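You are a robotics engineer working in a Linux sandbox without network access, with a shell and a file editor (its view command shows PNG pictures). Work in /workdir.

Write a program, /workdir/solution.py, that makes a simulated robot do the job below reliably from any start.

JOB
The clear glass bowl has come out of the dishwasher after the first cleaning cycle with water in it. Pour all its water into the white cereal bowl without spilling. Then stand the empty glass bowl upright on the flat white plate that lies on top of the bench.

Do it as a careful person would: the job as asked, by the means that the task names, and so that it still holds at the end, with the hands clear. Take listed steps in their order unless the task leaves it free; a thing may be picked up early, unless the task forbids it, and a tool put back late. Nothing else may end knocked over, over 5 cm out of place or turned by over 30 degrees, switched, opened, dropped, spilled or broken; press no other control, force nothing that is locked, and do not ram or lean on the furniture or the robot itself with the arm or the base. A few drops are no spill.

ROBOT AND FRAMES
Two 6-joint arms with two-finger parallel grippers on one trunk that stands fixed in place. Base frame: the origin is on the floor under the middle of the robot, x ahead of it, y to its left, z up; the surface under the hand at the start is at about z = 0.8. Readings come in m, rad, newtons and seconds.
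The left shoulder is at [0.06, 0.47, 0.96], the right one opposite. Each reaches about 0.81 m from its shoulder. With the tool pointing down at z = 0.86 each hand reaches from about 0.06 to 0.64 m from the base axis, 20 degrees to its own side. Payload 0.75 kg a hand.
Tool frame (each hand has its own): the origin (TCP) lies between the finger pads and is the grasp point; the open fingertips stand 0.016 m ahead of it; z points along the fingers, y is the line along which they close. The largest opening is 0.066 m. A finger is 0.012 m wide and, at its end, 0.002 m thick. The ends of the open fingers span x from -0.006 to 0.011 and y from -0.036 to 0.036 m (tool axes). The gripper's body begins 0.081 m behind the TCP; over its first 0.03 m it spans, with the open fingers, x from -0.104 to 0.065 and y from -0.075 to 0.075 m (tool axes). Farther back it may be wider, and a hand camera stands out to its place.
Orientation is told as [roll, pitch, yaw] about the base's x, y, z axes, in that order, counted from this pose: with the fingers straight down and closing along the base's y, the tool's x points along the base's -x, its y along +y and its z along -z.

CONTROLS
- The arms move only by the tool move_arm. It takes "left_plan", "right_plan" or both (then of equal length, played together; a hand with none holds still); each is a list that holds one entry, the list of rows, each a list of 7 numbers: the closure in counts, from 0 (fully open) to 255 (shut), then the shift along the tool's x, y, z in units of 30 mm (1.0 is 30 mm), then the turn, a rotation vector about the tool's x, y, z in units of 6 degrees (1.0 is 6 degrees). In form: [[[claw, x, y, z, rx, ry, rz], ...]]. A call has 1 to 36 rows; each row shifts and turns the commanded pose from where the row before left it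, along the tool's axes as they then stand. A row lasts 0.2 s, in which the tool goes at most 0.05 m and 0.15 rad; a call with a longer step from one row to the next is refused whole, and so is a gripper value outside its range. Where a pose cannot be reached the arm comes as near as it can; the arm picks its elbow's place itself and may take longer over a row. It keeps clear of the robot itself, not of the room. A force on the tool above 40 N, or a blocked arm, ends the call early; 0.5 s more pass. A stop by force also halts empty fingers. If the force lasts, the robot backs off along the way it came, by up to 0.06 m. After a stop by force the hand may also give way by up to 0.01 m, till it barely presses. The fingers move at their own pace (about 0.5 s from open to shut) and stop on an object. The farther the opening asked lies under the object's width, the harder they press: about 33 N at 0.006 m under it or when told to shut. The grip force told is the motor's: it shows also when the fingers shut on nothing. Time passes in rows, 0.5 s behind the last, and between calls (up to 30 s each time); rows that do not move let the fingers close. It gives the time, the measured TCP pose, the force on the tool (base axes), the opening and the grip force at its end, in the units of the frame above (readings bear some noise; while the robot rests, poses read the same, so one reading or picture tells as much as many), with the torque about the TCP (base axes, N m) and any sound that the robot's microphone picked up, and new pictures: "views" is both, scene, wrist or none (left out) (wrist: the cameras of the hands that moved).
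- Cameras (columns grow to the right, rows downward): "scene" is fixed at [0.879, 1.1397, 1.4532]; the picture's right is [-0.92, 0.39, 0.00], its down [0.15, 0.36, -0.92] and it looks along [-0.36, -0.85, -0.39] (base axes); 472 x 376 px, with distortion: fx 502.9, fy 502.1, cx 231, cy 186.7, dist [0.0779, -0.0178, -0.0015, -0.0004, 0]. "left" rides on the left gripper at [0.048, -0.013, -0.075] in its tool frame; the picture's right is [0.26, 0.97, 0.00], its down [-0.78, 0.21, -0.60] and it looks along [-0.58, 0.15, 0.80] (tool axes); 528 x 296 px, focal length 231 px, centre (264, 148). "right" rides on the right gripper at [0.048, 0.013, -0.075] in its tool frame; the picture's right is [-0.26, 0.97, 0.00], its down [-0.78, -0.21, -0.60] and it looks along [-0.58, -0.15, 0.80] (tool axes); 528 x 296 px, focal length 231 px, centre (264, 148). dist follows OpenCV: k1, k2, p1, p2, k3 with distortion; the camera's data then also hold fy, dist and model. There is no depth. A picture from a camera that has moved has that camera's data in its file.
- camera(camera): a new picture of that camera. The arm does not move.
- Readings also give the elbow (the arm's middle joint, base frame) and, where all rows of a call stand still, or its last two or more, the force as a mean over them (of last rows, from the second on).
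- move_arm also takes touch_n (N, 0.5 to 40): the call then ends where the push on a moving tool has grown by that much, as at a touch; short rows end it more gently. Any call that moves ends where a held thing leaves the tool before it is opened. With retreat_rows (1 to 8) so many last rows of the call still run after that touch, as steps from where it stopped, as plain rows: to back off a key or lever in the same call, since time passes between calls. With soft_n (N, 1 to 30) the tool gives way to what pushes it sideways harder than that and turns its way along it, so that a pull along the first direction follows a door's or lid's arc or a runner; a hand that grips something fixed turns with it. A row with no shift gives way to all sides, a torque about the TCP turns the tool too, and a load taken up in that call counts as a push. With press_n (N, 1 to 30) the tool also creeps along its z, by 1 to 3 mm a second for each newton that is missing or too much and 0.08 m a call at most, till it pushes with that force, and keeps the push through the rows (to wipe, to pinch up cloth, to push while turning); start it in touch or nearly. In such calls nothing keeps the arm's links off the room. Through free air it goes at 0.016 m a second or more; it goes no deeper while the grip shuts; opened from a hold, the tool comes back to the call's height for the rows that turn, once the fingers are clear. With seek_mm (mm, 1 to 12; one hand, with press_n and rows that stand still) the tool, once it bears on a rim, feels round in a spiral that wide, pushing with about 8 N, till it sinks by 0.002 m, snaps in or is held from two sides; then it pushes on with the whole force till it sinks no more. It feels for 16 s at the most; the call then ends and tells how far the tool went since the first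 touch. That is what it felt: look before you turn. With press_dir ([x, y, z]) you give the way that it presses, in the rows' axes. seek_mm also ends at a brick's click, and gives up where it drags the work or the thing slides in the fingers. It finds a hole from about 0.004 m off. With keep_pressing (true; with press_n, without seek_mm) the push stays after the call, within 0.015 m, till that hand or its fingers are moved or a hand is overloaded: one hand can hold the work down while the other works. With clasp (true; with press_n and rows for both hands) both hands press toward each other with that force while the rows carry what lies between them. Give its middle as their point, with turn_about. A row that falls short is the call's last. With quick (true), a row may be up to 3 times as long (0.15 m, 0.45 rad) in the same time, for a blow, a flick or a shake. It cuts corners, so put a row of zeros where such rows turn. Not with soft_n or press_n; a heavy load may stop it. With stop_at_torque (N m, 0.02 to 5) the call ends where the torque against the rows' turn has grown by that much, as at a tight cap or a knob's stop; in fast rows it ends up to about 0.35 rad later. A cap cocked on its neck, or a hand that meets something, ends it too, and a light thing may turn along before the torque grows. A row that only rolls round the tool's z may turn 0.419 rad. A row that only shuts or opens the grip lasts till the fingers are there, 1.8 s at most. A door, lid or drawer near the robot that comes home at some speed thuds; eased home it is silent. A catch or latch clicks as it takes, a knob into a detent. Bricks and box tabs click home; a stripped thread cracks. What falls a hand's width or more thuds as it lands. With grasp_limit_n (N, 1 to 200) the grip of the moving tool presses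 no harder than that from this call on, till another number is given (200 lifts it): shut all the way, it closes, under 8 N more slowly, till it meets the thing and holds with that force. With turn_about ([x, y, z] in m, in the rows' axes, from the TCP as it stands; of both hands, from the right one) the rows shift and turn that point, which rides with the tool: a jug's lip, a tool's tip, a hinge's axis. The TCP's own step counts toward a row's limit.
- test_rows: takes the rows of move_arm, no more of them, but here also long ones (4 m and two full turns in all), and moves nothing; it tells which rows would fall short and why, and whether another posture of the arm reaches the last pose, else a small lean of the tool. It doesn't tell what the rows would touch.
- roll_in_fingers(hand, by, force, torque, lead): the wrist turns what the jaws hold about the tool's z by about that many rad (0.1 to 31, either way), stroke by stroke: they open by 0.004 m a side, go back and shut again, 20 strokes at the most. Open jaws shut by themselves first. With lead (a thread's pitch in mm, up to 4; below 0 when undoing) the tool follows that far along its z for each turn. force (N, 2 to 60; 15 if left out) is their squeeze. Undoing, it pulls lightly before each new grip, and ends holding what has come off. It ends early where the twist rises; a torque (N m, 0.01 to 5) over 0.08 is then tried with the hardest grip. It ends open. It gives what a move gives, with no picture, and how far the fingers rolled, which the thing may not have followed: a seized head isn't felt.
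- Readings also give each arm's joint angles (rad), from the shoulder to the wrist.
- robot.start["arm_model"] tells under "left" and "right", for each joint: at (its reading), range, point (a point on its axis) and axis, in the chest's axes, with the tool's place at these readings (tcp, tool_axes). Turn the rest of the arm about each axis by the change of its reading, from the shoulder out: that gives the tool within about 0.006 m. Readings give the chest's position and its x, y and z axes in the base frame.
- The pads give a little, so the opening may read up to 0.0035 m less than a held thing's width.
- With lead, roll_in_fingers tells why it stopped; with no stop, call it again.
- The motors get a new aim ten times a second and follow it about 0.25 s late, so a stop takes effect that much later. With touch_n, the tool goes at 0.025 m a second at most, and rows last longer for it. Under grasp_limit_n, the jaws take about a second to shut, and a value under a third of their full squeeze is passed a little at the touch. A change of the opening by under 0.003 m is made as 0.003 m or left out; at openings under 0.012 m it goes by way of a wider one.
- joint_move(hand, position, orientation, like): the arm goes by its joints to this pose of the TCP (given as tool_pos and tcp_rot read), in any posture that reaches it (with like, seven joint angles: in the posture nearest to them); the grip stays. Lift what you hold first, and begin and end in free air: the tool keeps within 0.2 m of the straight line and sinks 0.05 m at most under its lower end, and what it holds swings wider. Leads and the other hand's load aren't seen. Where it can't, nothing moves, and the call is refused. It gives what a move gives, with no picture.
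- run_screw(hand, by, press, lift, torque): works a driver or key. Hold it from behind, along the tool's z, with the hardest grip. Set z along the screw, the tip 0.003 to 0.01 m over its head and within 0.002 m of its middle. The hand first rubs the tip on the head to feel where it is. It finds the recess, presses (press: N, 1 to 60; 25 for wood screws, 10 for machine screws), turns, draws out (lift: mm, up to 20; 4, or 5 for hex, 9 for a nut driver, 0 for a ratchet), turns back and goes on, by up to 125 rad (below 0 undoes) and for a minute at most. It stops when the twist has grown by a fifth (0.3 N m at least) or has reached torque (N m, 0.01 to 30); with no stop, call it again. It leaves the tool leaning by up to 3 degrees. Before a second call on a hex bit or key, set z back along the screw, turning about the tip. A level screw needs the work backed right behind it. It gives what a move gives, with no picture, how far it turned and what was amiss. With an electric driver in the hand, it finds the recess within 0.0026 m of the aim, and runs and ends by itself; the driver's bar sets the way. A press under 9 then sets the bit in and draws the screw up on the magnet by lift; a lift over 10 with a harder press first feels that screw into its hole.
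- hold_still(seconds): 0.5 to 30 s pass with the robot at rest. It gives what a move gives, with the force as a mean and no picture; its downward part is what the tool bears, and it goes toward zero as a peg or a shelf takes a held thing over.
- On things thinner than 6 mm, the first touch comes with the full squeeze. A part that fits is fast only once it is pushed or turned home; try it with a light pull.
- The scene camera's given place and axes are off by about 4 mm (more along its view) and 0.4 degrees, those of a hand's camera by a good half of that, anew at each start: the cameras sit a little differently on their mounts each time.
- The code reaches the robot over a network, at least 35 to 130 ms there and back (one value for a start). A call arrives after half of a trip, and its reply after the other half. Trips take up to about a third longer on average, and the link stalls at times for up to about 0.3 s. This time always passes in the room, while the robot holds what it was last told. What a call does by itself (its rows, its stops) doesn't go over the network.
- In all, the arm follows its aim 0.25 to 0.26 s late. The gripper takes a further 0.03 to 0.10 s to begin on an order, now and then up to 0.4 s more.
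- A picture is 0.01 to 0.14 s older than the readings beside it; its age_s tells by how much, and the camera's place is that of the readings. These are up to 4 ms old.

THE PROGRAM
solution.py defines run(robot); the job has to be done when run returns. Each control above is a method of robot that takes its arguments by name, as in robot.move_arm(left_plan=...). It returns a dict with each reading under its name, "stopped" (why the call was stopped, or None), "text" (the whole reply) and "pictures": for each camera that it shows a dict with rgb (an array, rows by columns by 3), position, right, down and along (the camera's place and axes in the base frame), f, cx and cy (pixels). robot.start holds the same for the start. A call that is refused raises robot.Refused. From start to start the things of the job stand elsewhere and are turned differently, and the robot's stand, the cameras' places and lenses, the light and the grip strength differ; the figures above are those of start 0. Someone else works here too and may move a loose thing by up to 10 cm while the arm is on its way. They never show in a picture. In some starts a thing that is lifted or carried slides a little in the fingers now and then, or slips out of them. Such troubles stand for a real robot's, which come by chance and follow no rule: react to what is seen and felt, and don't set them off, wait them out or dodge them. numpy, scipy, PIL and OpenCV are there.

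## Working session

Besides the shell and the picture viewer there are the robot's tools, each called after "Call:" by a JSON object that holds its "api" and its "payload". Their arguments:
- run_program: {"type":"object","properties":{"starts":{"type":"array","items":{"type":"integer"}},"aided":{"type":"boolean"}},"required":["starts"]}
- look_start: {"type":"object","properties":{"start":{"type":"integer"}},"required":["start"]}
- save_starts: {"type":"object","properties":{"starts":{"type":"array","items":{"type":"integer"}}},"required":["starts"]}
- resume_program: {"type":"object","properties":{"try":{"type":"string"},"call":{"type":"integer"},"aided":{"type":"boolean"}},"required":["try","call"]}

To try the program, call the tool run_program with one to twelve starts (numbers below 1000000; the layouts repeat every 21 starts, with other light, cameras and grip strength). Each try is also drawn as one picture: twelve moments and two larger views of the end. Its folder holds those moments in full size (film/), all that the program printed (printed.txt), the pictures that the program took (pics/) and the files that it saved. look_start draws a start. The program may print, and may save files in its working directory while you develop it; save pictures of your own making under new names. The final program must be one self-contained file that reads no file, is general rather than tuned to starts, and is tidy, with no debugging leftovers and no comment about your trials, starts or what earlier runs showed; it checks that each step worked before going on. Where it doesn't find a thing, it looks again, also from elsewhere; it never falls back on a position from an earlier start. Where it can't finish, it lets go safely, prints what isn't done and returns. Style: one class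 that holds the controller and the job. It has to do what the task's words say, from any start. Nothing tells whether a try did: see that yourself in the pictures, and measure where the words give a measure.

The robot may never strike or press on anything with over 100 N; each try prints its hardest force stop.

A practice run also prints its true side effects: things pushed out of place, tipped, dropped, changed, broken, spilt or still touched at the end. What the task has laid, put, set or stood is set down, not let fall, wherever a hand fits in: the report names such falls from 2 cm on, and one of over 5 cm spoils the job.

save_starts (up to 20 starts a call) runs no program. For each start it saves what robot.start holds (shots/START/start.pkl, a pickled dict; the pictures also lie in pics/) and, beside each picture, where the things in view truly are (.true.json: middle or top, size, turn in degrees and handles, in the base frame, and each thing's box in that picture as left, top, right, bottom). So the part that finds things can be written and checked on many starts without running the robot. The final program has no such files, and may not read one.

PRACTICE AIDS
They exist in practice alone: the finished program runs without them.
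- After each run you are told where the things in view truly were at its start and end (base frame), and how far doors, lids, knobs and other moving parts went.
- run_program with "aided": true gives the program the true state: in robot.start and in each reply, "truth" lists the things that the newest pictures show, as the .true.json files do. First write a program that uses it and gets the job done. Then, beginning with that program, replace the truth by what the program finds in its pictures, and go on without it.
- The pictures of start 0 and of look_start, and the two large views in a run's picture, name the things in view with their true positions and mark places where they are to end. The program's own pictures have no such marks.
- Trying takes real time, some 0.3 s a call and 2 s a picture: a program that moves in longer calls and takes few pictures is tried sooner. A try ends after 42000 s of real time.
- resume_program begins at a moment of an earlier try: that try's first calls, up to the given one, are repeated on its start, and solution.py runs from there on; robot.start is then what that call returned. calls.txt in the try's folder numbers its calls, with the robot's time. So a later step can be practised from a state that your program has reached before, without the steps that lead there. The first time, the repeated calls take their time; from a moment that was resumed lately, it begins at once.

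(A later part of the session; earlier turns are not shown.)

```bash
cd /workdir/runs; cat 010_start0/out.txt | sed 's/np.float64//g; s/array//g' | cut -c1-220; cat 010_start0/printed.txt
```

```text
> survey plate cereal glass t 0.0
    fit 7 scene plate 0.05 [ 0.506 -0.229] 0.96 move [ 16. -14.] err [-1. 12.]
    fit 7 scene cereal 0.05 [0.501 0.318] 0.89 move [-9. 18.] err [ 3. 13.]
< survey [{'position': ([ 0.242, -0.105,  1.197]), 'right': ([-0.038,  0.999, -0.018]), 'down': ([0.809, 0.041, 0.586]), 'along': ([ 0.586,  0.008, -0.81 ]), 'f': 231.3, 'cx': 264.0, 'cy': 148.0, 'age_s': 0.028, 'rgb': (
        [120, 102,  83],
        [121, 103,  85],
        ...,
        [106, 101, 104],
        [107, 101, 104],
        [108, 102, 105]],

       [[135, 115,  95],
        [136, 116,  96],
        [137, 117,  97],
        ...,
        [138, 133, 138],
        [140, 135, 139],
        [139, 134, 138]],

       [[144, 124, 102],
        [145, 124, 103],
        [146, 124, 103],
        ...,
        [204, 199, 204],
        [205, 201, 206],
        [206, 201, 206]],

       ...,

       [[ 27,  25,  25],
        [ 28,  25,  25],
        [ 28,  25,  26],
        ...,
        [ 24,  22,  24],
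        [ 24,  22,  24],
        [ 24,  22,  23]],

       [[ 16,  13,  15],
        [ 23,  21,  22],
        [ 27,  25,  25],
        ...,
        [ 25,  25,  25],
        [ 26,  25,  25],
        [ 27,  24,  27]],

       [[ 19,  18,  19],
        [ 21,  21,  22],
        [ 21,  21,  21],
        ...,
        [ 28,  25,  26],
        [ 29,  26,  27],
        [ 29,  26,  28]]], shape=(296, 528, 3), dtype=uint8), 'seen': ([[1., 1., 1., ..., 1., 1., 1.],
       [1., 1., 1., ..., 1., 1., 1.],
       [1., 1., 1., ..., 1., 1., 1.],
       ...,
       [0., 0., 0., ..., 0., 0., 0.],
       [0., 0., 0., ..., 0., 0., 0.],
       [0., 0., 0., ..., 0., 0., 0.]], shape=(296, 528), dtype=float32), 'warmth': ([[0.345, 0.342, 0.34 , ..., 0.009, 0.01 , 0.011],
       [0.34 , 0.339, 0.338, ..., 0.006, 0.006, 0.007],
       [0.335, 0.334, 0.334, ..., 0.006, 0.005, 0.004],
       ...,
       [0.061, 0.062, 0.059, ..., 0.021, 0.027, 0.027],
       [0.042, 0.044, 0.047, ..., 0.022, 0.026, 0.027],
       [0.025, 0.029, 0.038, ..., 0.027, 0.031, 0.03 ]], shape=(296, 528), dtype=float32), 'white': ([[0., 0., 0., ..., 1., 1., 1.],
       [0., 0., 0., ..., 1., 1., 1.],
       [0., 0., 0., ..., 1., 1., 1.],
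       ...,
       [0., 0., 0., ..., 0., 0., 0.],
       [0., 0., 0., ..., 0., 0., 0.],
       [0., 0., 0., ..., 0., 0., 0.]], shape=(296, 528), dtype=float32), 'dull': ([[1., 1., 1., ..., 0., 0., 0.],
       [1., 1., 1., ..., 0., 0., 0.],
       [1., 1., 1., ..., 0., 0., 0.],
       ...,
       [0., 0., 0., ..., 0., 0., 0.],
       [0., 0., 0., ..., 0., 0., 0.],
       [0., 0., 0., ..., 0., 0., 0.]], shape=(296, 528), dtype=float32), 'wood': ([[1., 1., 1., ..., 0., 0., 0.],
       [1., 1., 1., ..., 0., 0., 0.],
       [1., 1., 1., ..., 0., 0., 0.],
       ...,
       [0., 0., 0., ..., 0., 0., 0.],
       [0., 0., 0., ..., 0., 0., 0.],
       [0., 0., 0., ..., 0., 0., 0.]], shape=(296, 528), dtype=float32), 'edges': ([[[-0.874,  0.064],
        [-0.864,  0.104],
        [-0.865,  0.046],
        ...,
        [-0.99 ,  0.017],
        [-0.99 ,  0.018],
        [-0.99 ,  0.01 ]],

       [[-0.92 ,  0.068],
        [-0.914,  0.109],
        [-0.915,  0.049],
        ...,
        [-0.994,  0.015],
        [-0.994,  0.017],
        [-0.994,  0.01 ]],

       [[-0.896,  0.068],
        [-0.891,  0.108],
        [-0.89 ,  0.047],
        ...,
        [-0.993,  0.006],
        [-0.993,  0.01 ],
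        [-0.993,  0.007]],

       ...,

       [[-0.   , -0.   ],
        [-0.   , -0.   ],
        [ 0.   , -0.   ],
        ...,
        [-0.   ,  0.   ],
        [-0.   ,  0.   ],
        [-0.   ,  0.   ]],

       [[-0.   , -0.   ],
        [ 0.   , -0.   ],
        [ 0.   , -0.   ],
        ...,
        [-0.   ,  0.   ],
        [-0.   ,  0.   ],
        [-0.   ,  0.   ]],

       [[ 0.   , -0.   ],
        [ 0.   , -0.   ],
        [ 0.   , -0.   ],
        ...,
        [-0.   ,  0.   ],
        [-0.   ,  0.   ],
        [-0.   ,  0.   ]]], shape=(296, 528, 2), dtype=float32), 'lines': ([[[-0.458,  0.093],
        [-0.448,  0.133],
        [-0.449,  0.076],
        ...,
        [-0.567,  0.037],
        [-0.566,  0.038],
        [-0.567,  0.03 ]],

       [[-0.504,  0.097],
        [-0.499,  0.138],
        [-0.499,  0.078],
        ...,
        [-0.571,  0.035],
        [-0.57 ,  0.037],
        [-0.57 ,  0.029]],

       [[-0.481,  0.097],
        [-0.475,  0.138],
        [-0.474,  0.076],
        ...,
        [-0.569,  0.026],
        [-0.569,  0.03 ],
        [-0.569,  0.026]],

       ...,

       [[ 0.   , -0.   ],
        [ 0.   , -0.   ],
        [ 0.   , -0.   ],
        ...,
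        [ 0.   ,  0.   ],
        [ 0.   ,  0.   ],
        [ 0.   ,  0.   ]],

       [[ 0.   , -0.   ],
        [ 0.   , -0.   ],
        [ 0.   , -0.   ],
        ...,
        [ 0.   ,  0.   ],
        [ 0.   ,  0.   ],
        [ 0.   ,  0.   ]],

       [[ 0.   , -0.   ],
        [ 0.   , -0.   ],
        [ 0.   , -0.   ],
        ...,
        [ 0.   ,  0.   ],
        [ 0.   ,  0.   ],
        [ 0.   ,  0.   ]]], shape=(296, 528, 2), dtype=float32), 'pivot': ([ 0.291, -0.105,  1.122])}, {'position': ([ 0.247, -0.307,  1.204]), 'right': ([-0.038,  0.999, -0.001]), 'down': ([0.808, 0.031, 0.588]), 'along
        [145, 140, 148],
        [144, 140, 147],
        ...,
        [172, 164, 164],
        [173, 164, 164],
        [175, 166, 164]],

       [[146, 142, 149],
        [145, 142, 148],
        [144, 140, 147],
        ...,
        [175, 165, 164],
        [175, 165, 164],
        [174, 165, 163]],

       [[144, 139, 147],
        [145, 141, 149],
        [146, 142, 149],
        ...,
        [172, 164, 162],
        [173, 163, 163],
        [174, 164, 164]],

       ...,

       [[ 31,  28,  30],
        [ 32,  30,  30],
        [ 33,  29,  30],
        ...,
        [ 29,  29,  30],
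        [ 28,  28,  30],
        [ 30,  29,  32]],

       [[ 22,  19,  21],
        [ 29,  27,  27],
        [ 32,  30,  30],
        ...,
        [ 30,  28,  30],
        [ 29,  28,  31],
        [ 32,  29,  33]],

       [[ 29,  26,  28],
        [ 29,  26,  26],
        [ 25,  23,  23],
        ...,
        [ 29,  28,  31],
        [ 30,  30,  32],
        [ 30,  30,  33]]], shape=(296, 528, 3), dtype=uint8), 'seen': ([[1., 1., 1., ..., 1., 1., 1.],
       [1., 1., 1., ..., 1., 1., 1.],
       [1., 1., 1., ..., 1., 1., 1.],
       ...,
       [0., 0., 0., ..., 0., 0., 0.],
       [0., 0., 0., ..., 0., 0., 0.],
       [0., 0., 0., ..., 0., 0., 0.]], shape=(296, 528), dtype=float32), 'warmth': ([[-0.02 , -0.02 , -0.019, ...,  0.057,  0.059,  0.06 ],
       [-0.021, -0.021, -0.019, ...,  0.057,  0.058,  0.059],
       [-0.023, -0.022, -0.02 , ...,  0.051,  0.053,  0.054],
       ...,
       [ 0.053,  0.059,  0.066, ..., -0.029, -0.039, -0.043],
       [ 0.056,  0.06 ,  0.063, ..., -0.033, -0.045, -0.05 ],
       [ 0.058,  0.062,  0.063, ..., -0.035, -0.047, -0.052]], shape=(296, 528), dtype=float32), 'white': ([[1., 1., 1., ..., 1., 1., 1.],
       [1., 1., 1., ..., 1., 1., 1.],
       [1., 1., 1., ..., 1., 1., 1.],
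       ...,
       [0., 0., 0., ..., 0., 0., 0.],
       [0., 0., 0., ..., 0., 0., 0.],
       [0., 0., 0., ..., 0., 0., 0.]], shape=(296, 528), dtype=float32), 'dull': ([[0., 0., 0., ..., 0., 0., 0.],
       [0., 0., 0., ..., 0., 0., 0.],
       [0., 0., 0., ..., 0., 0., 0.],
       ...,
       [0., 0., 0., ..., 0., 0., 0.],
       [0., 0., 0., ..., 0., 0., 0.],
       [0., 0., 0., ..., 0., 0., 0.]], shape=(296, 528), dtype=float32), 'wood': ([[0., 0., 0., ..., 0., 0., 0.],
       [0., 0., 0., ..., 0., 0., 0.],
       [0., 0., 0., ..., 0., 0., 0.],
       ...,
       [0., 0., 0., ..., 0., 0., 0.],
       [0., 0., 0., ..., 0., 0., 0.],
       [0., 0., 0., ..., 0., 0., 0.]], shape=(296, 528), dtype=float32), 'edges': ([[[ 0.005, -0.002],
        [ 0.002, -0.004],
        [-0.013, -0.014],
        ...,
        [-0.027,  0.021],
        [-0.028,  0.009],
        [-0.028,  0.003]],

       [[ 0.001, -0.001],
        [-0.006, -0.003],
        [-0.029, -0.019],
        ...,
        [-0.224,  0.033],
        [-0.206,  0.013],
        [-0.199,  0.005]],

       [[ 0.008,  0.001],
        [ 0.006,  0.003],
        [-0.012, -0.01 ],
        ...,
        [-0.649, -0.067],
        [-0.613, -0.044],
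        [-0.598, -0.02 ]],

       ...,

       [[-0.   , -0.   ],
        [-0.   , -0.   ],
        [-0.   , -0.   ],
        ...,
        [ 0.   ,  0.   ],
        [-0.   ,  0.   ],
        [-0.   ,  0.   ]],

       [[-0.   , -0.   ],
        [-0.   , -0.   ],
        [-0.   , -0.   ],
        ...,
        [ 0.   , -0.   ],
        [-0.   ,  0.   ],
        [-0.   ,  0.   ]],

       [[-0.   , -0.   ],
        [-0.   , -0.   ],
        [ 0.   , -0.   ],
        ...,
        [ 0.   , -0.   ],
        [ 0.   ,  0.   ],
        [-0.   ,  0.   ]]], shape=(296, 528, 2), dtype=float32), 'lines': ([[[ 0.069,  0.032],
        [ 0.066,  0.029],
        [ 0.051,  0.02 ],
        ...,
        [ 0.534, -0.05 ],
        [ 0.534, -0.062],
        [ 0.533, -0.067]],

       [[ 0.065,  0.032],
        [ 0.058,  0.03 ],
        [ 0.035,  0.014],
        ...,
        [ 0.337, -0.037],
        [ 0.355, -0.058],
        [ 0.362, -0.065]],

       [[ 0.072,  0.035],
        [ 0.07 ,  0.036],
        [ 0.052,  0.024],
        ...,
        [-0.088, -0.137],
        [-0.052, -0.115],
        [-0.037, -0.091]],

       ...,

       [[-0.   ,  0.   ],
        [-0.   ,  0.   ],
        [-0.   ,  0.   ],
        ...,
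        [ 0.   ,  0.   ],
        [ 0.   ,  0.   ],
        [ 0.   ,  0.   ]],

       [[-0.   ,  0.   ],
        [-0.   ,  0.   ],
        [-0.   ,  0.   ],
        ...,
        [ 0.   ,  0.   ],
        [ 0.   ,  0.   ],
        [ 0.   ,  0.   ]],

       [[-0.   ,  0.   ],
        [-0.   ,  0.   ],
        [ 0.   ,  0.   ],
        ...,
        [ 0.   ,  0.   ],
        [ 0.   ,  0.   ],
        [ 0.   ,  0.   ]]], shape=(296, 528, 2), dtype=float32), 'pivot': ([ 0.296, -0.306,  1.13 ])}, {'position': ([0.243, 0.116, 1.206]), 'right': ([ 0.037,  0.999, -0.005]), 'down': ([ 0.799, -0.026,  0.601]), 'along
        [113, 115, 118],
        [102, 103, 107],
        ...,
        [177, 175, 170],
        [177, 175, 170],
        [174, 173, 168]],

       [[108, 105, 104],
        [108, 105, 105],
        [109, 106, 105],
        ...,
        [175, 172, 169],
        [174, 172, 168],
        [174, 172, 167]],

       [[107, 103,  98],
        [108, 103,  99],
        [110, 105, 101],
        ...,
        [175, 172, 166],
        [176, 172, 166],
        [176, 172, 165]],

       ...,

       [[ 39,  39,  39],
        [ 40,  39,  39],
        [ 39,  39,  39],
        ...,
        [ 21,  22,  21],
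        [ 21,  21,  21],
        [ 21,  20,  22]],

       [[ 40,  40,  39],
        [ 38,  38,  38],
        [ 37,  38,  38],
        ...,
        [ 21,  22,  22],
        [ 21,  21,  21],
        [ 21,  20,  21]],

       [[ 38,  40,  39],
        [ 37,  38,  38],
        [ 37,  38,  38],
        ...,
        [ 21,  21,  22],
        [ 20,  21,  21],
        [ 21,  20,  20]]], shape=(296, 528, 3), dtype=uint8), 'seen': ([[1., 1., 1., ..., 1., 1., 1.],
       [1., 1., 1., ..., 1., 1., 1.],
       [1., 1., 1., ..., 1., 1., 1.],
       ...,
       [0., 0., 0., ..., 0., 0., 0.],
       [0., 0., 0., ..., 0., 0., 0.],
       [0., 0., 0., ..., 0., 0., 0.]], shape=(296, 528), dtype=float32), 'warmth': ([[ 0.006,  0.007,  0.009, ...,  0.04 ,  0.04 ,  0.04 ],
       [ 0.026,  0.027,  0.029, ...,  0.045,  0.046,  0.047],
       [ 0.055,  0.056,  0.057, ...,  0.068,  0.07 ,  0.071],
       ...,
       [-0.001, -0.003, -0.005, ..., -0.016, -0.018, -0.02 ],
       [-0.001, -0.004, -0.008, ..., -0.02 , -0.014, -0.011],
       [-0.005, -0.008, -0.011, ..., -0.023, -0.015, -0.008]], shape=(296, 528), dtype=float32), 'white': ([[0.072, 0.041, 0.   , ..., 1.   , 1.   , 1.   ],
       [0.   , 0.   , 0.   , ..., 1.   , 1.   , 1.   ],
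       [0.   , 0.   , 0.   , ..., 0.869, 0.853, 0.844],
       ...,
       [0.   , 0.   , 0.   , ..., 0.   , 0.   , 0.   ],
       [0.   , 0.   , 0.   , ..., 0.   , 0.   , 0.   ],
       [0.   , 0.   , 0.   , ..., 0.   , 0.   , 0.   ]], shape=(296, 528), dtype=float32), 'dull': ([[0.928, 0.959, 1.   , ..., 0.   , 0.   , 0.   ],
       [1.   , 1.   , 1.   , ..., 0.   , 0.   , 0.   ],
       [1.   , 1.   , 1.   , ..., 0.131, 0.147, 0.156],
       ...,
       [0.   , 0.   , 0.   , ..., 0.   , 0.   , 0.   ],
       [0.   , 0.   , 0.   , ..., 0.   , 0.   , 0.   ],
       [0.   , 0.   , 0.   , ..., 0.   , 0.   , 0.   ]], shape=(296, 528), dtype=float32), 'wood': ([[0.   , 0.   , 0.   , ..., 0.   , 0.   , 0.   ],
       [0.   , 0.   , 0.   , ..., 0.   , 0.   , 0.   ],
       [0.05 , 0.052, 0.058, ..., 0.131, 0.147, 0.156],
       ...,
       [0.   , 0.   , 0.   , ..., 0.   , 0.   , 0.   ],
       [0.   , 0.   , 0.   , ..., 0.   , 0.   , 0.   ],
       [0.   , 0.   , 0.   , ..., 0.   , 0.   , 0.   ]], shape=(296, 528), dtype=float32), 'edges': ([[[-0.855,  0.078],
        [-0.795,  0.133],
        [-0.793,  0.088],
        ...,
        [-0.022, -0.026],
        [-0.031,  0.005],
        [-0.03 ,  0.008]],

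       [[-0.961,  0.035],
        [-0.951,  0.054],
        [-0.955,  0.017],
        ...,
        [-0.056, -0.037],
        [-0.059,  0.007],
        [-0.054,  0.011]],

       [[-0.987,  0.003],
        [-0.986,  0.   ],
        [-0.986, -0.016],
        ...,
        [-0.24 , -0.001],
        [-0.231,  0.019],
        [-0.228,  0.014]],

       ...,

       [[-0.   ,  0.   ],
        [-0.   ,  0.   ],
        [-0.   ,  0.   ],
        ...,
        [ 0.   , -0.   ],
        [ 0.   , -0.   ],
        [-0.   , -0.   ]],

       [[ 0.   ,  0.   ],
        [ 0.   ,  0.   ],
        [-0.   ,  0.   ],
        ...,
        [ 0.   , -0.   ],
        [ 0.   ,  0.   ],
        [ 0.   ,  0.   ]],

       [[ 0.   ,  0.   ],
        [ 0.   ,  0.   ],
        [ 0.   ,  0.   ],
        ...,
        [ 0.   , -0.   ],
        [ 0.   ,  0.   ],
        [ 0.   ,  0.   ]]], shape=(296, 528, 2), dtype=float32), 'lines': ([[[-0.317,  0.124],
        [-0.257,  0.179],
        [-0.255,  0.134],
        ...,
        [ 0.409, -0.05 ],
        [ 0.4  , -0.02 ],
        [ 0.402, -0.017]],

       [[-0.424,  0.081],
        [-0.414,  0.1  ],
        [-0.417,  0.063],
        ...,
        [ 0.375, -0.062],
        [ 0.372, -0.018],
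        [ 0.377, -0.014]],

       [[-0.449,  0.049],
        [-0.448,  0.046],
        [-0.449,  0.03 ],
        ...,
        [ 0.191, -0.025],
        [ 0.2  , -0.005],
        [ 0.202, -0.011]],

       ...,

       [[ 0.   ,  0.   ],
        [ 0.   ,  0.   ],
        [ 0.   ,  0.   ],
        ...,
        [ 0.   , -0.   ],
        [ 0.   , -0.   ],
        [ 0.   , -0.   ]],

       [[ 0.   ,  0.   ],
        [ 0.   ,  0.   ],
        [ 0.   ,  0.   ],
        ...,
        [ 0.   , -0.   ],
        [ 0.   ,  0.   ],
        [ 0.   ,  0.   ]],

       [[ 0.   ,  0.   ],
        [ 0.   ,  0.   ],
        [ 0.   ,  0.   ],
        ...,
        [ 0.   , -0.   ],
        [ 0.   ,  0.   ],
        [ 0.   ,  0.   ]]], shape=(296, 528, 2), dtype=float32), 'pivot': ([0.294, 0.114, 1.132])}, {'position': ([0.249, 0.306, 1.204]), 'right': ([0.035, 0.999, 0.002]), 'down': ([ 0.81 , -0.029,  0.586]), 'along': ([ 
        [ 74,  74,  72],
        [ 74,  73,  71],
        ...,
        [159, 158, 155],
        [159, 158, 154],
        [159, 157, 155]],

       [[ 70,  70,  69],
        [ 71,  72,  70],
        [ 73,  73,  71],
        ...,
        [158, 156, 153],
        [157, 156, 152],
        [158, 156, 154]],

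       [[ 69,  70,  68],
        [ 70,  71,  69],
        [ 72,  71,  69],
        ...,
        [158, 156, 153],
        [157, 155, 152],
        [157, 155, 152]],

       ...,

       [[ 34,  35,  35],
        [ 35,  36,  37],
        [ 35,  36,  37],
        ...,
        [ 20,  20,  18],
        [ 20,  19,  18],
        [ 20,  18,  17]],

       [[ 35,  34,  35],
        [ 34,  34,  35],
        [ 33,  34,  35],
        ...,
        [ 20,  20,  19],
        [ 19,  19,  18],
        [ 19,  18,  17]],

       [[ 35,  34,  35],
        [ 34,  35,  35],
        [ 34,  34,  35],
        ...,
        [ 18,  17,  16],
        [ 18,  17,  16],
        [ 18,  16,  17]]], shape=(296, 528, 3), dtype=uint8), 'seen': ([[1., 1., 1., ..., 1., 1., 1.],
       [1., 1., 1., ..., 1., 1., 1.],
       [1., 1., 1., ..., 1., 1., 1.],
       ...,
       [0., 0., 0., ..., 0., 0., 0.],
       [0., 0., 0., ..., 0., 0., 0.],
       [0., 0., 0., ..., 0., 0., 0.]], shape=(296, 528), dtype=float32), 'warmth': ([[ 0.02 ,  0.022,  0.026, ...,  0.031,  0.03 ,  0.029],
       [ 0.018,  0.021,  0.025, ...,  0.031,  0.03 ,  0.03 ],
       [ 0.013,  0.017,  0.023, ...,  0.031,  0.031,  0.031],
       ...,
       [-0.03 , -0.032, -0.033, ...,  0.076,  0.09 ,  0.098],
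       [-0.024, -0.029, -0.034, ...,  0.068,  0.075,  0.08 ],
       [-0.02 , -0.026, -0.034, ...,  0.069,  0.071,  0.073]], shape=(296, 528), dtype=float32), 'white': ([[0., 0., 0., ..., 1., 1., 1.],
       [0., 0., 0., ..., 1., 1., 1.],
       [0., 0., 0., ..., 1., 1., 1.],
       ...,
       [0., 0., 0., ..., 0., 0., 0.],
       [0., 0., 0., ..., 0., 0., 0.],
       [0., 0., 0., ..., 0., 0., 0.]], shape=(296, 528), dtype=float32), 'dull': ([[1., 1., 1., ..., 0., 0., 0.],
       [1., 1., 1., ..., 0., 0., 0.],
       [1., 1., 1., ..., 0., 0., 0.],
       ...,
       [0., 0., 0., ..., 0., 0., 0.],
       [0., 0., 0., ..., 0., 0., 0.],
       [0., 0., 0., ..., 0., 0., 0.]], shape=(296, 528), dtype=float32), 'wood': ([[0., 0., 0., ..., 0., 0., 0.],
       [0., 0., 0., ..., 0., 0., 0.],
       [0., 0., 0., ..., 0., 0., 0.],
       ...,
       [0., 0., 0., ..., 0., 0., 0.],
       [0., 0., 0., ..., 0., 0., 0.],
       [0., 0., 0., ..., 0., 0., 0.]], shape=(296, 528), dtype=float32), 'edges': ([[[-0.251, -0.091],
        [-0.106, -0.167],
        [ 0.158, -0.165],
        ...,
        [ 0.011,  0.017],
        [-0.006,  0.014],
        [-0.017,  0.007]],

       [[-0.305, -0.109],
        [-0.125, -0.201],
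        [ 0.202, -0.195],
        ...,
        [ 0.008,  0.025],
        [-0.013,  0.019],
        [-0.026,  0.009]],

       [[-0.152,  0.002],
        [ 0.037, -0.002],
        [ 0.344,  0.01 ],
        ...,
        [ 0.004,  0.013],
        [-0.007,  0.006],
        [-0.018,  0.002]],

       ...,

       [[-0.   ,  0.   ],
        [-0.   ,  0.   ],
        [-0.   ,  0.   ],
        ...,
        [ 0.   , -0.   ],
        [-0.   ,  0.   ],
        [-0.   ,  0.   ]],

       [[-0.   ,  0.   ],
        [-0.   ,  0.   ],
        [-0.   ,  0.   ],
        ...,
        [-0.   ,  0.   ],
        [-0.   ,  0.   ],
        [-0.   ,  0.   ]],

       [[-0.   ,  0.   ],
        [-0.   ,  0.   ],
        [-0.   ,  0.   ],
        ...,
        [-0.   ,  0.   ],
        [-0.   ,  0.   ],
        [-0.   ,  0.   ]]], shape=(296, 528, 2), dtype=float32), 'lines': ([[[ 0.168, -0.093],
        [ 0.313, -0.17 ],
        [ 0.576, -0.168],
        ...,
        [ 0.144, -0.038],
        [ 0.127, -0.041],
        [ 0.116, -0.048]],

       [[ 0.113, -0.111],
        [ 0.294, -0.204],
        [ 0.621, -0.198],
        ...,
        [ 0.141, -0.03 ],
        [ 0.12 , -0.036],
        [ 0.107, -0.046]],

       [[ 0.267,  0.   ],
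        [ 0.456, -0.005],
        [ 0.763,  0.007],
        ...,
        [ 0.138, -0.042],
        [ 0.127, -0.049],
        [ 0.115, -0.053]],

       ...,

       [[ 0.   ,  0.   ],
        [ 0.   ,  0.   ],
        [ 0.   ,  0.   ],
        ...,
        [ 0.   , -0.   ],
        [ 0.   ,  0.   ],
        [ 0.   ,  0.   ]],

       [[ 0.   ,  0.   ],
        [ 0.   ,  0.   ],
        [ 0.   ,  0.   ],
        ...,
        [ 0.   ,  0.   ],
        [ 0.   ,  0.   ],
        [ 0.   ,  0.   ]],

       [[ 0.   ,  0.   ],
        [ 0.   ,  0.   ],
        [ 0.   ,  0.   ],
        ...,
        [ 0.   ,  0.   ],
        [ 0.   ,  0.   ],
        [ 0.   ,  0.   ]]], shape=(296, 528, 2), dtype=float32), 'pivot': ([0.298, 0.304, 1.128])}, {'position': ([0.879, 1.14 , 1.453]), 'right': ([-0.921,  0.389,  0.   ]), 'down': ([ 0.151,  0.358, -0.921]), 'along': 
        [171, 177, 182],
        [173, 179, 184],
        ...,
        [120, 125, 130],
        [118, 123, 129],
        [119, 122, 131]],

       [[166, 172, 176],
        [168, 176, 178],
        [169, 177, 181],
        ...,
        [122, 128, 132],
        [120, 126, 130],
        [121, 126, 131]],

       [[168, 176, 179],
        [169, 178, 181],
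        [168, 177, 180],
        ...,
        [121, 127, 132],
        [121, 129, 134],
        [123, 128, 134]],

       ...,

       [[115, 108,  91],
        [114, 107,  89],
        [111, 103,  85],
        ...,
        [108, 112, 111],
        [113, 115, 114],
        [108, 109, 107]],

       [[113, 104,  89],
        [110, 102,  84],
        [109, 102,  83],
        ...,
        [109, 112, 110],
        [110, 112, 112],
        [109, 111, 109]],

       [[103,  93,  79],
        [104,  95,  78],
        [107, 102,  83],
        ...,
        [107, 110, 108],
        [109, 113, 111],
        [108, 112, 108]]], shape=(376, 472, 3), dtype=uint8), 'seen': ([[1., 1., 1., ..., 1., 1., 1.],
       [1., 1., 1., ..., 1., 1., 1.],
       [1., 1., 1., ..., 1., 1., 1.],
       ...,
       [1., 1., 1., ..., 1., 1., 1.],
       [1., 1., 1., ..., 1., 1., 1.],
       [1., 1., 1., ..., 1., 1., 1.]], shape=(376, 472), dtype=float32), 'warmth': ([[-0.06 , -0.061, -0.063, ..., -0.085, -0.083, -0.083],
       [-0.061, -0.062, -0.063, ..., -0.086, -0.084, -0.084],
       [-0.062, -0.062, -0.063, ..., -0.091, -0.089, -0.088],
       ...,
       [ 0.238,  0.241,  0.243, ..., -0.01 , -0.006, -0.002],
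       [ 0.246,  0.249,  0.251, ..., -0.007, -0.009, -0.007],
       [ 0.252,  0.254,  0.254, ..., -0.006, -0.009, -0.009]], shape=(376, 472), dtype=float32), 'white': ([[1., 1., 1., ..., 1., 1., 1.],
       [1., 1., 1., ..., 1., 1., 1.],
       [1., 1., 1., ..., 1., 1., 1.],
       ...,
       [0., 0., 0., ..., 1., 1., 1.],
       [0., 0., 0., ..., 1., 1., 1.],
       [0., 0., 0., ..., 1., 1., 1.]], shape=(376, 472), dtype=float32), 'dull': ([[0., 0., 0., ..., 0., 0., 0.],
       [0., 0., 0., ..., 0., 0., 0.],
       [0., 0., 0., ..., 0., 0., 0.],
       ...,
       [1., 1., 1., ..., 0., 0., 0.],
       [1., 1., 1., ..., 0., 0., 0.],
       [1., 1., 1., ..., 0., 0., 0.]], shape=(376, 472), dtype=float32), 'wood': ([[0., 0., 0., ..., 0., 0., 0.],
       [0., 0., 0., ..., 0., 0., 0.],
       [0., 0., 0., ..., 0., 0., 0.],
       ...,
       [1., 1., 1., ..., 0., 0., 0.],
       [1., 1., 1., ..., 0., 0., 0.],
       [1., 1., 1., ..., 0., 0., 0.]], shape=(376, 472), dtype=float32), 'edges': ([[[ 0.098, -0.025],
        [ 0.193, -0.059],
        [ 0.273, -0.119],
        ...,
        [ 0.029, -0.031],
        [-0.075, -0.034],
        [-0.144, -0.02 ]],

       [[ 0.078, -0.035],
        [ 0.155, -0.087],
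        [ 0.209, -0.188],
        ...,
        [-0.02 , -0.054],
        [-0.149, -0.04 ],
        [-0.224, -0.021]],

       [[ 0.037, -0.034],
        [ 0.109, -0.07 ],
        [ 0.146, -0.141],
        ...,
        [ 0.026, -0.088],
        [-0.086, -0.012],
        [-0.159,  0.001]],

       ...,

       [[-0.772,  0.236],
        [-0.709,  0.382],
        [-0.743,  0.189],
        ...,
        [-0.013,  0.09 ],
        [ 0.005,  0.073],
        [-0.005,  0.033]],

       [[-0.807,  0.151],
        [-0.762,  0.264],
        [-0.753,  0.165],
        ...,
        [ 0.016, -0.057],
        [ 0.001, -0.02 ],
        [-0.016, -0.004]],

       [[-0.725,  0.105],
        [-0.678,  0.189],
        [-0.636,  0.135],
        ...,
        [ 0.06 , -0.059],
        [ 0.021, -0.026],
        [-0.007, -0.007]]], shape=(376, 472, 2), dtype=float32), 'lines': ([[[ 0.303, -0.038],
        [ 0.399, -0.072],
        [ 0.479, -0.132],
        ...,
        [-0.03 , -0.042],
        [-0.134, -0.045],
        [-0.203, -0.031]],

       [[ 0.284, -0.048],
        [ 0.361, -0.101],
        [ 0.414, -0.202],
        ...,
        [-0.079, -0.065],
        [-0.208, -0.05 ],
        [-0.282, -0.031]],

       [[ 0.243, -0.047],
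        [ 0.314, -0.084],
        [ 0.352, -0.154],
        ...,
        [-0.033, -0.099],
        [-0.145, -0.023],
        [-0.217, -0.009]],

       ...,

       [[-0.825,  0.241],
        [-0.763,  0.387],
        [-0.796,  0.193],
        ...,
        [-0.018,  0.113],
        [-0.   ,  0.097],
        [-0.01 ,  0.057]],

       [[-0.861,  0.155],
        [-0.816,  0.268],
        [-0.806,  0.169],
        ...,
        [ 0.011, -0.033],
        [-0.004,  0.004],
        [-0.021,  0.02 ]],

       [[-0.778,  0.109],
        [-0.732,  0.193],
        [-0.69 ,  0.139],
        ...,
        [ 0.055, -0.036],
        [ 0.016, -0.003],
        [-0.012,  0.016]]], shape=(376, 472, 2), dtype=float32), 'pivot': None}] ('plate', ([ 0.49 , -0.215]), ([-17.,  26.])) ('cereal', ([0.51, 0.3 ]), ([12., -5.])) ('glass', ([0.365, 0.07 ]), ([-1., -5.]))
> plan_pour left t 10.5
< plan_pour ((64.50241750933054), ((1.0348651919370817), (1.0348651919370817), (0.0)))
> plan_pour right t 10.5
< plan_pour ((-295.4129663076976), ((-0.17987228113961495), (-0.7034710567379139), (0.0)))
> measure left cereal t 10.5
    fit 8 wrist cereal 0.12 [0.497 0.298] 0.98 move [-13.  -2.] err [-1. -7.]
    fit 9 scene cereal 0.04 [0.501 0.318] 0.89 move [ 4. 21.] err [ 3. 13.]
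< measure  ('plate', ([ 0.49 , -0.215]), ([-17.,  26.])) ('cereal', ([0.496, 0.303]), ([-2., -2.])) ('glass', ([0.365, 0.07 ]), ([-1., -5.]))
> has_moved cereal t 13.9
    fit 9 scene cereal 0.11 [0.501 0.318] 0.89 move [ 0. -0.] err [ 3. 13.]
< has_moved False
> plan_pour left t 13.9
< plan_pour ((63.90819934652012), ((1.0297189146258265), (1.0297189146258265), (0.0)))
> free_spot {'right', 'left'} [([0.405, 0.15 ]), ([ 0.49 , -0.215])] t 13.9
< free_spot [0.425 0.065]
> take left 1.03 t 13.9
    fit 10 wrist glass 0.12 [0.357 0.065] 0.36 move [-8. -5.] err [ -9. -10.]
    fit 11 wrist glass 0.016 [0.364 0.061] 0.43 move [ 7. -4.] err [ -2. -14.]
    fit 11 wrist glass 0.1 [0.365 0.06 ] 0.43 move [ 7. -5.] err [ -1. -15.]
    fit 12 wrist glass 0.016 [0.362 0.062] 0.38 move [-3.  1.] err [ -4. -13.]
    fit 12 wrist glass 0.1 [0.362 0.062] 0.38 move [-3.  1.] err [ -4. -13.]
    firm 16 left True slide 7 [ 6.64 -3.41  1.83  0.64] w 0.0038 32.8 droop [ -2.   4. -28.] ctr [0.359, 0.083, 0.857] tilt 4 tool [14. 70. 21.]
< take True
> pour left [1.03 1.03 0.  ] 0.013 t 25.2
> carry left [0.405 0.15 ] 1.03 t 25.2
< carry True
    firm 17 left True slide 7 [ 6.99 -1.36  5.04  0.6 ] w 0.0038 32.2 droop [ -2.   0. -20.] ctr [0.4, 0.162, 0.872] tilt 3 tool [13. 70. 22.]
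> has_moved cereal t 27.0
    fit 17 scene cereal 0.11 [0.5   0.317] 0.88 move [-1. -1.] err [ 2. 12.]
< has_moved False
    firm 18 left True slide 3 [  2.78 -12.54   0.01   0.6 ] w 0.0038 32.8 droop [  3.  -2. -19.] ctr [0.432, 0.211, 0.939] tilt 32 tool [14. 65. 21.]
> has_moved cereal t 29.7
    fit 18 scene cereal 0.11 [0.501 0.319] 0.89 move [0. 0.] err [ 3. 14.]
< has_moved False
< pour True
    firm 20 left True slide 13 [13.06 -3.21  0.01  0.56] w 0.0035 33.0 droop [0. 1. 1.] ctr [0.406, 0.162, 0.888] tilt 3 tool [10. 70. 28.]
> carry left [0.425 0.065] 0.733 t 41.2
< carry True
> set_down left t 42.8
< set_down 
    fit 25 wrist glass 0.12 [0.431 0.063] 0.43 move [ 6. -2.] err [-3. -7.]
> has_water t 50.0
< has_water False
> measure right plate t 50.0
    fit 27 wrist plate 0.12 [ 0.507 -0.246] 0.9 move [ 17. -31.] err [ 0. -5.]
    fit 28 scene plate 0.04 [ 0.506 -0.229] 0.96 move [-1. 17.] err [-1. 12.]
< measure  ('plate', ([ 0.505, -0.242]), ([-2., -1.])) ('cereal', ([0.496, 0.303]), ([-2., -2.])) ('glass', ([0.431, 0.063]), ([-3., -7.]))
> take right 0.963 t 55.1
    fit 29 wrist glass 0.12 [0.432 0.065] 0.58 move [2. 2.] err [-2. -5.]
    fit 30 wrist glass 0.016 [0.429 0.067] 0.47 move [-3.  2.] err [-5. -3.]
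    fit 30 wrist glass 0.1 [0.43  0.068] 0.47 move [-2.  3.] err [-4. -2.]
    fit 31 wrist glass 0.016 [0.428 0.07 ] 0.41 move [-1.  3.] err [-6. -0.]
    fit 31 wrist glass 0.1 [0.428 0.07 ] 0.41 move [-1.  3.] err [-6.  0.]
    firm 35 right True slide 2 [1.59 1.62 0.   0.53] w 0.0054 33.2 droop [ -4.  -7. -33.] ctr [0.427, 0.065, 0.849] tilt 2 tool [  7. -61.  19.]
< take True
> carry right [ 0.505 -0.242] -0.837 t 69.0
< carry True
> has_moved plate t 74.0
    fit 36 scene plate 0.11 [ 0.506 -0.229] 0.88 move [0. 1.] err [-1. 12.]
< has_moved False
    firm 36 right True slide 0 [0.26 0.08 0.9  0.57] w 0.0054 32.4 droop [-5.  1. -4.] ctr [0.5, -0.244, 0.904] tilt 3 tool [  5. -63.  15.]
> set_down right t 74.0
< set_down 
    fit 40 wrist glass 0.12 [ 0.505 -0.245] 0.44 move [-0. -2.] err [-3. -4.]
    fit 40 wrist plate 0.11 [ 0.51  -0.239] 0.53 move [5. 4.] err [3. 2.]
    fit 41 scene plate 0.04 [ 0.506 -0.23 ] 0.82 move [-4.  9.] err [-1. 11.]
END t 84.3 calls 43
```

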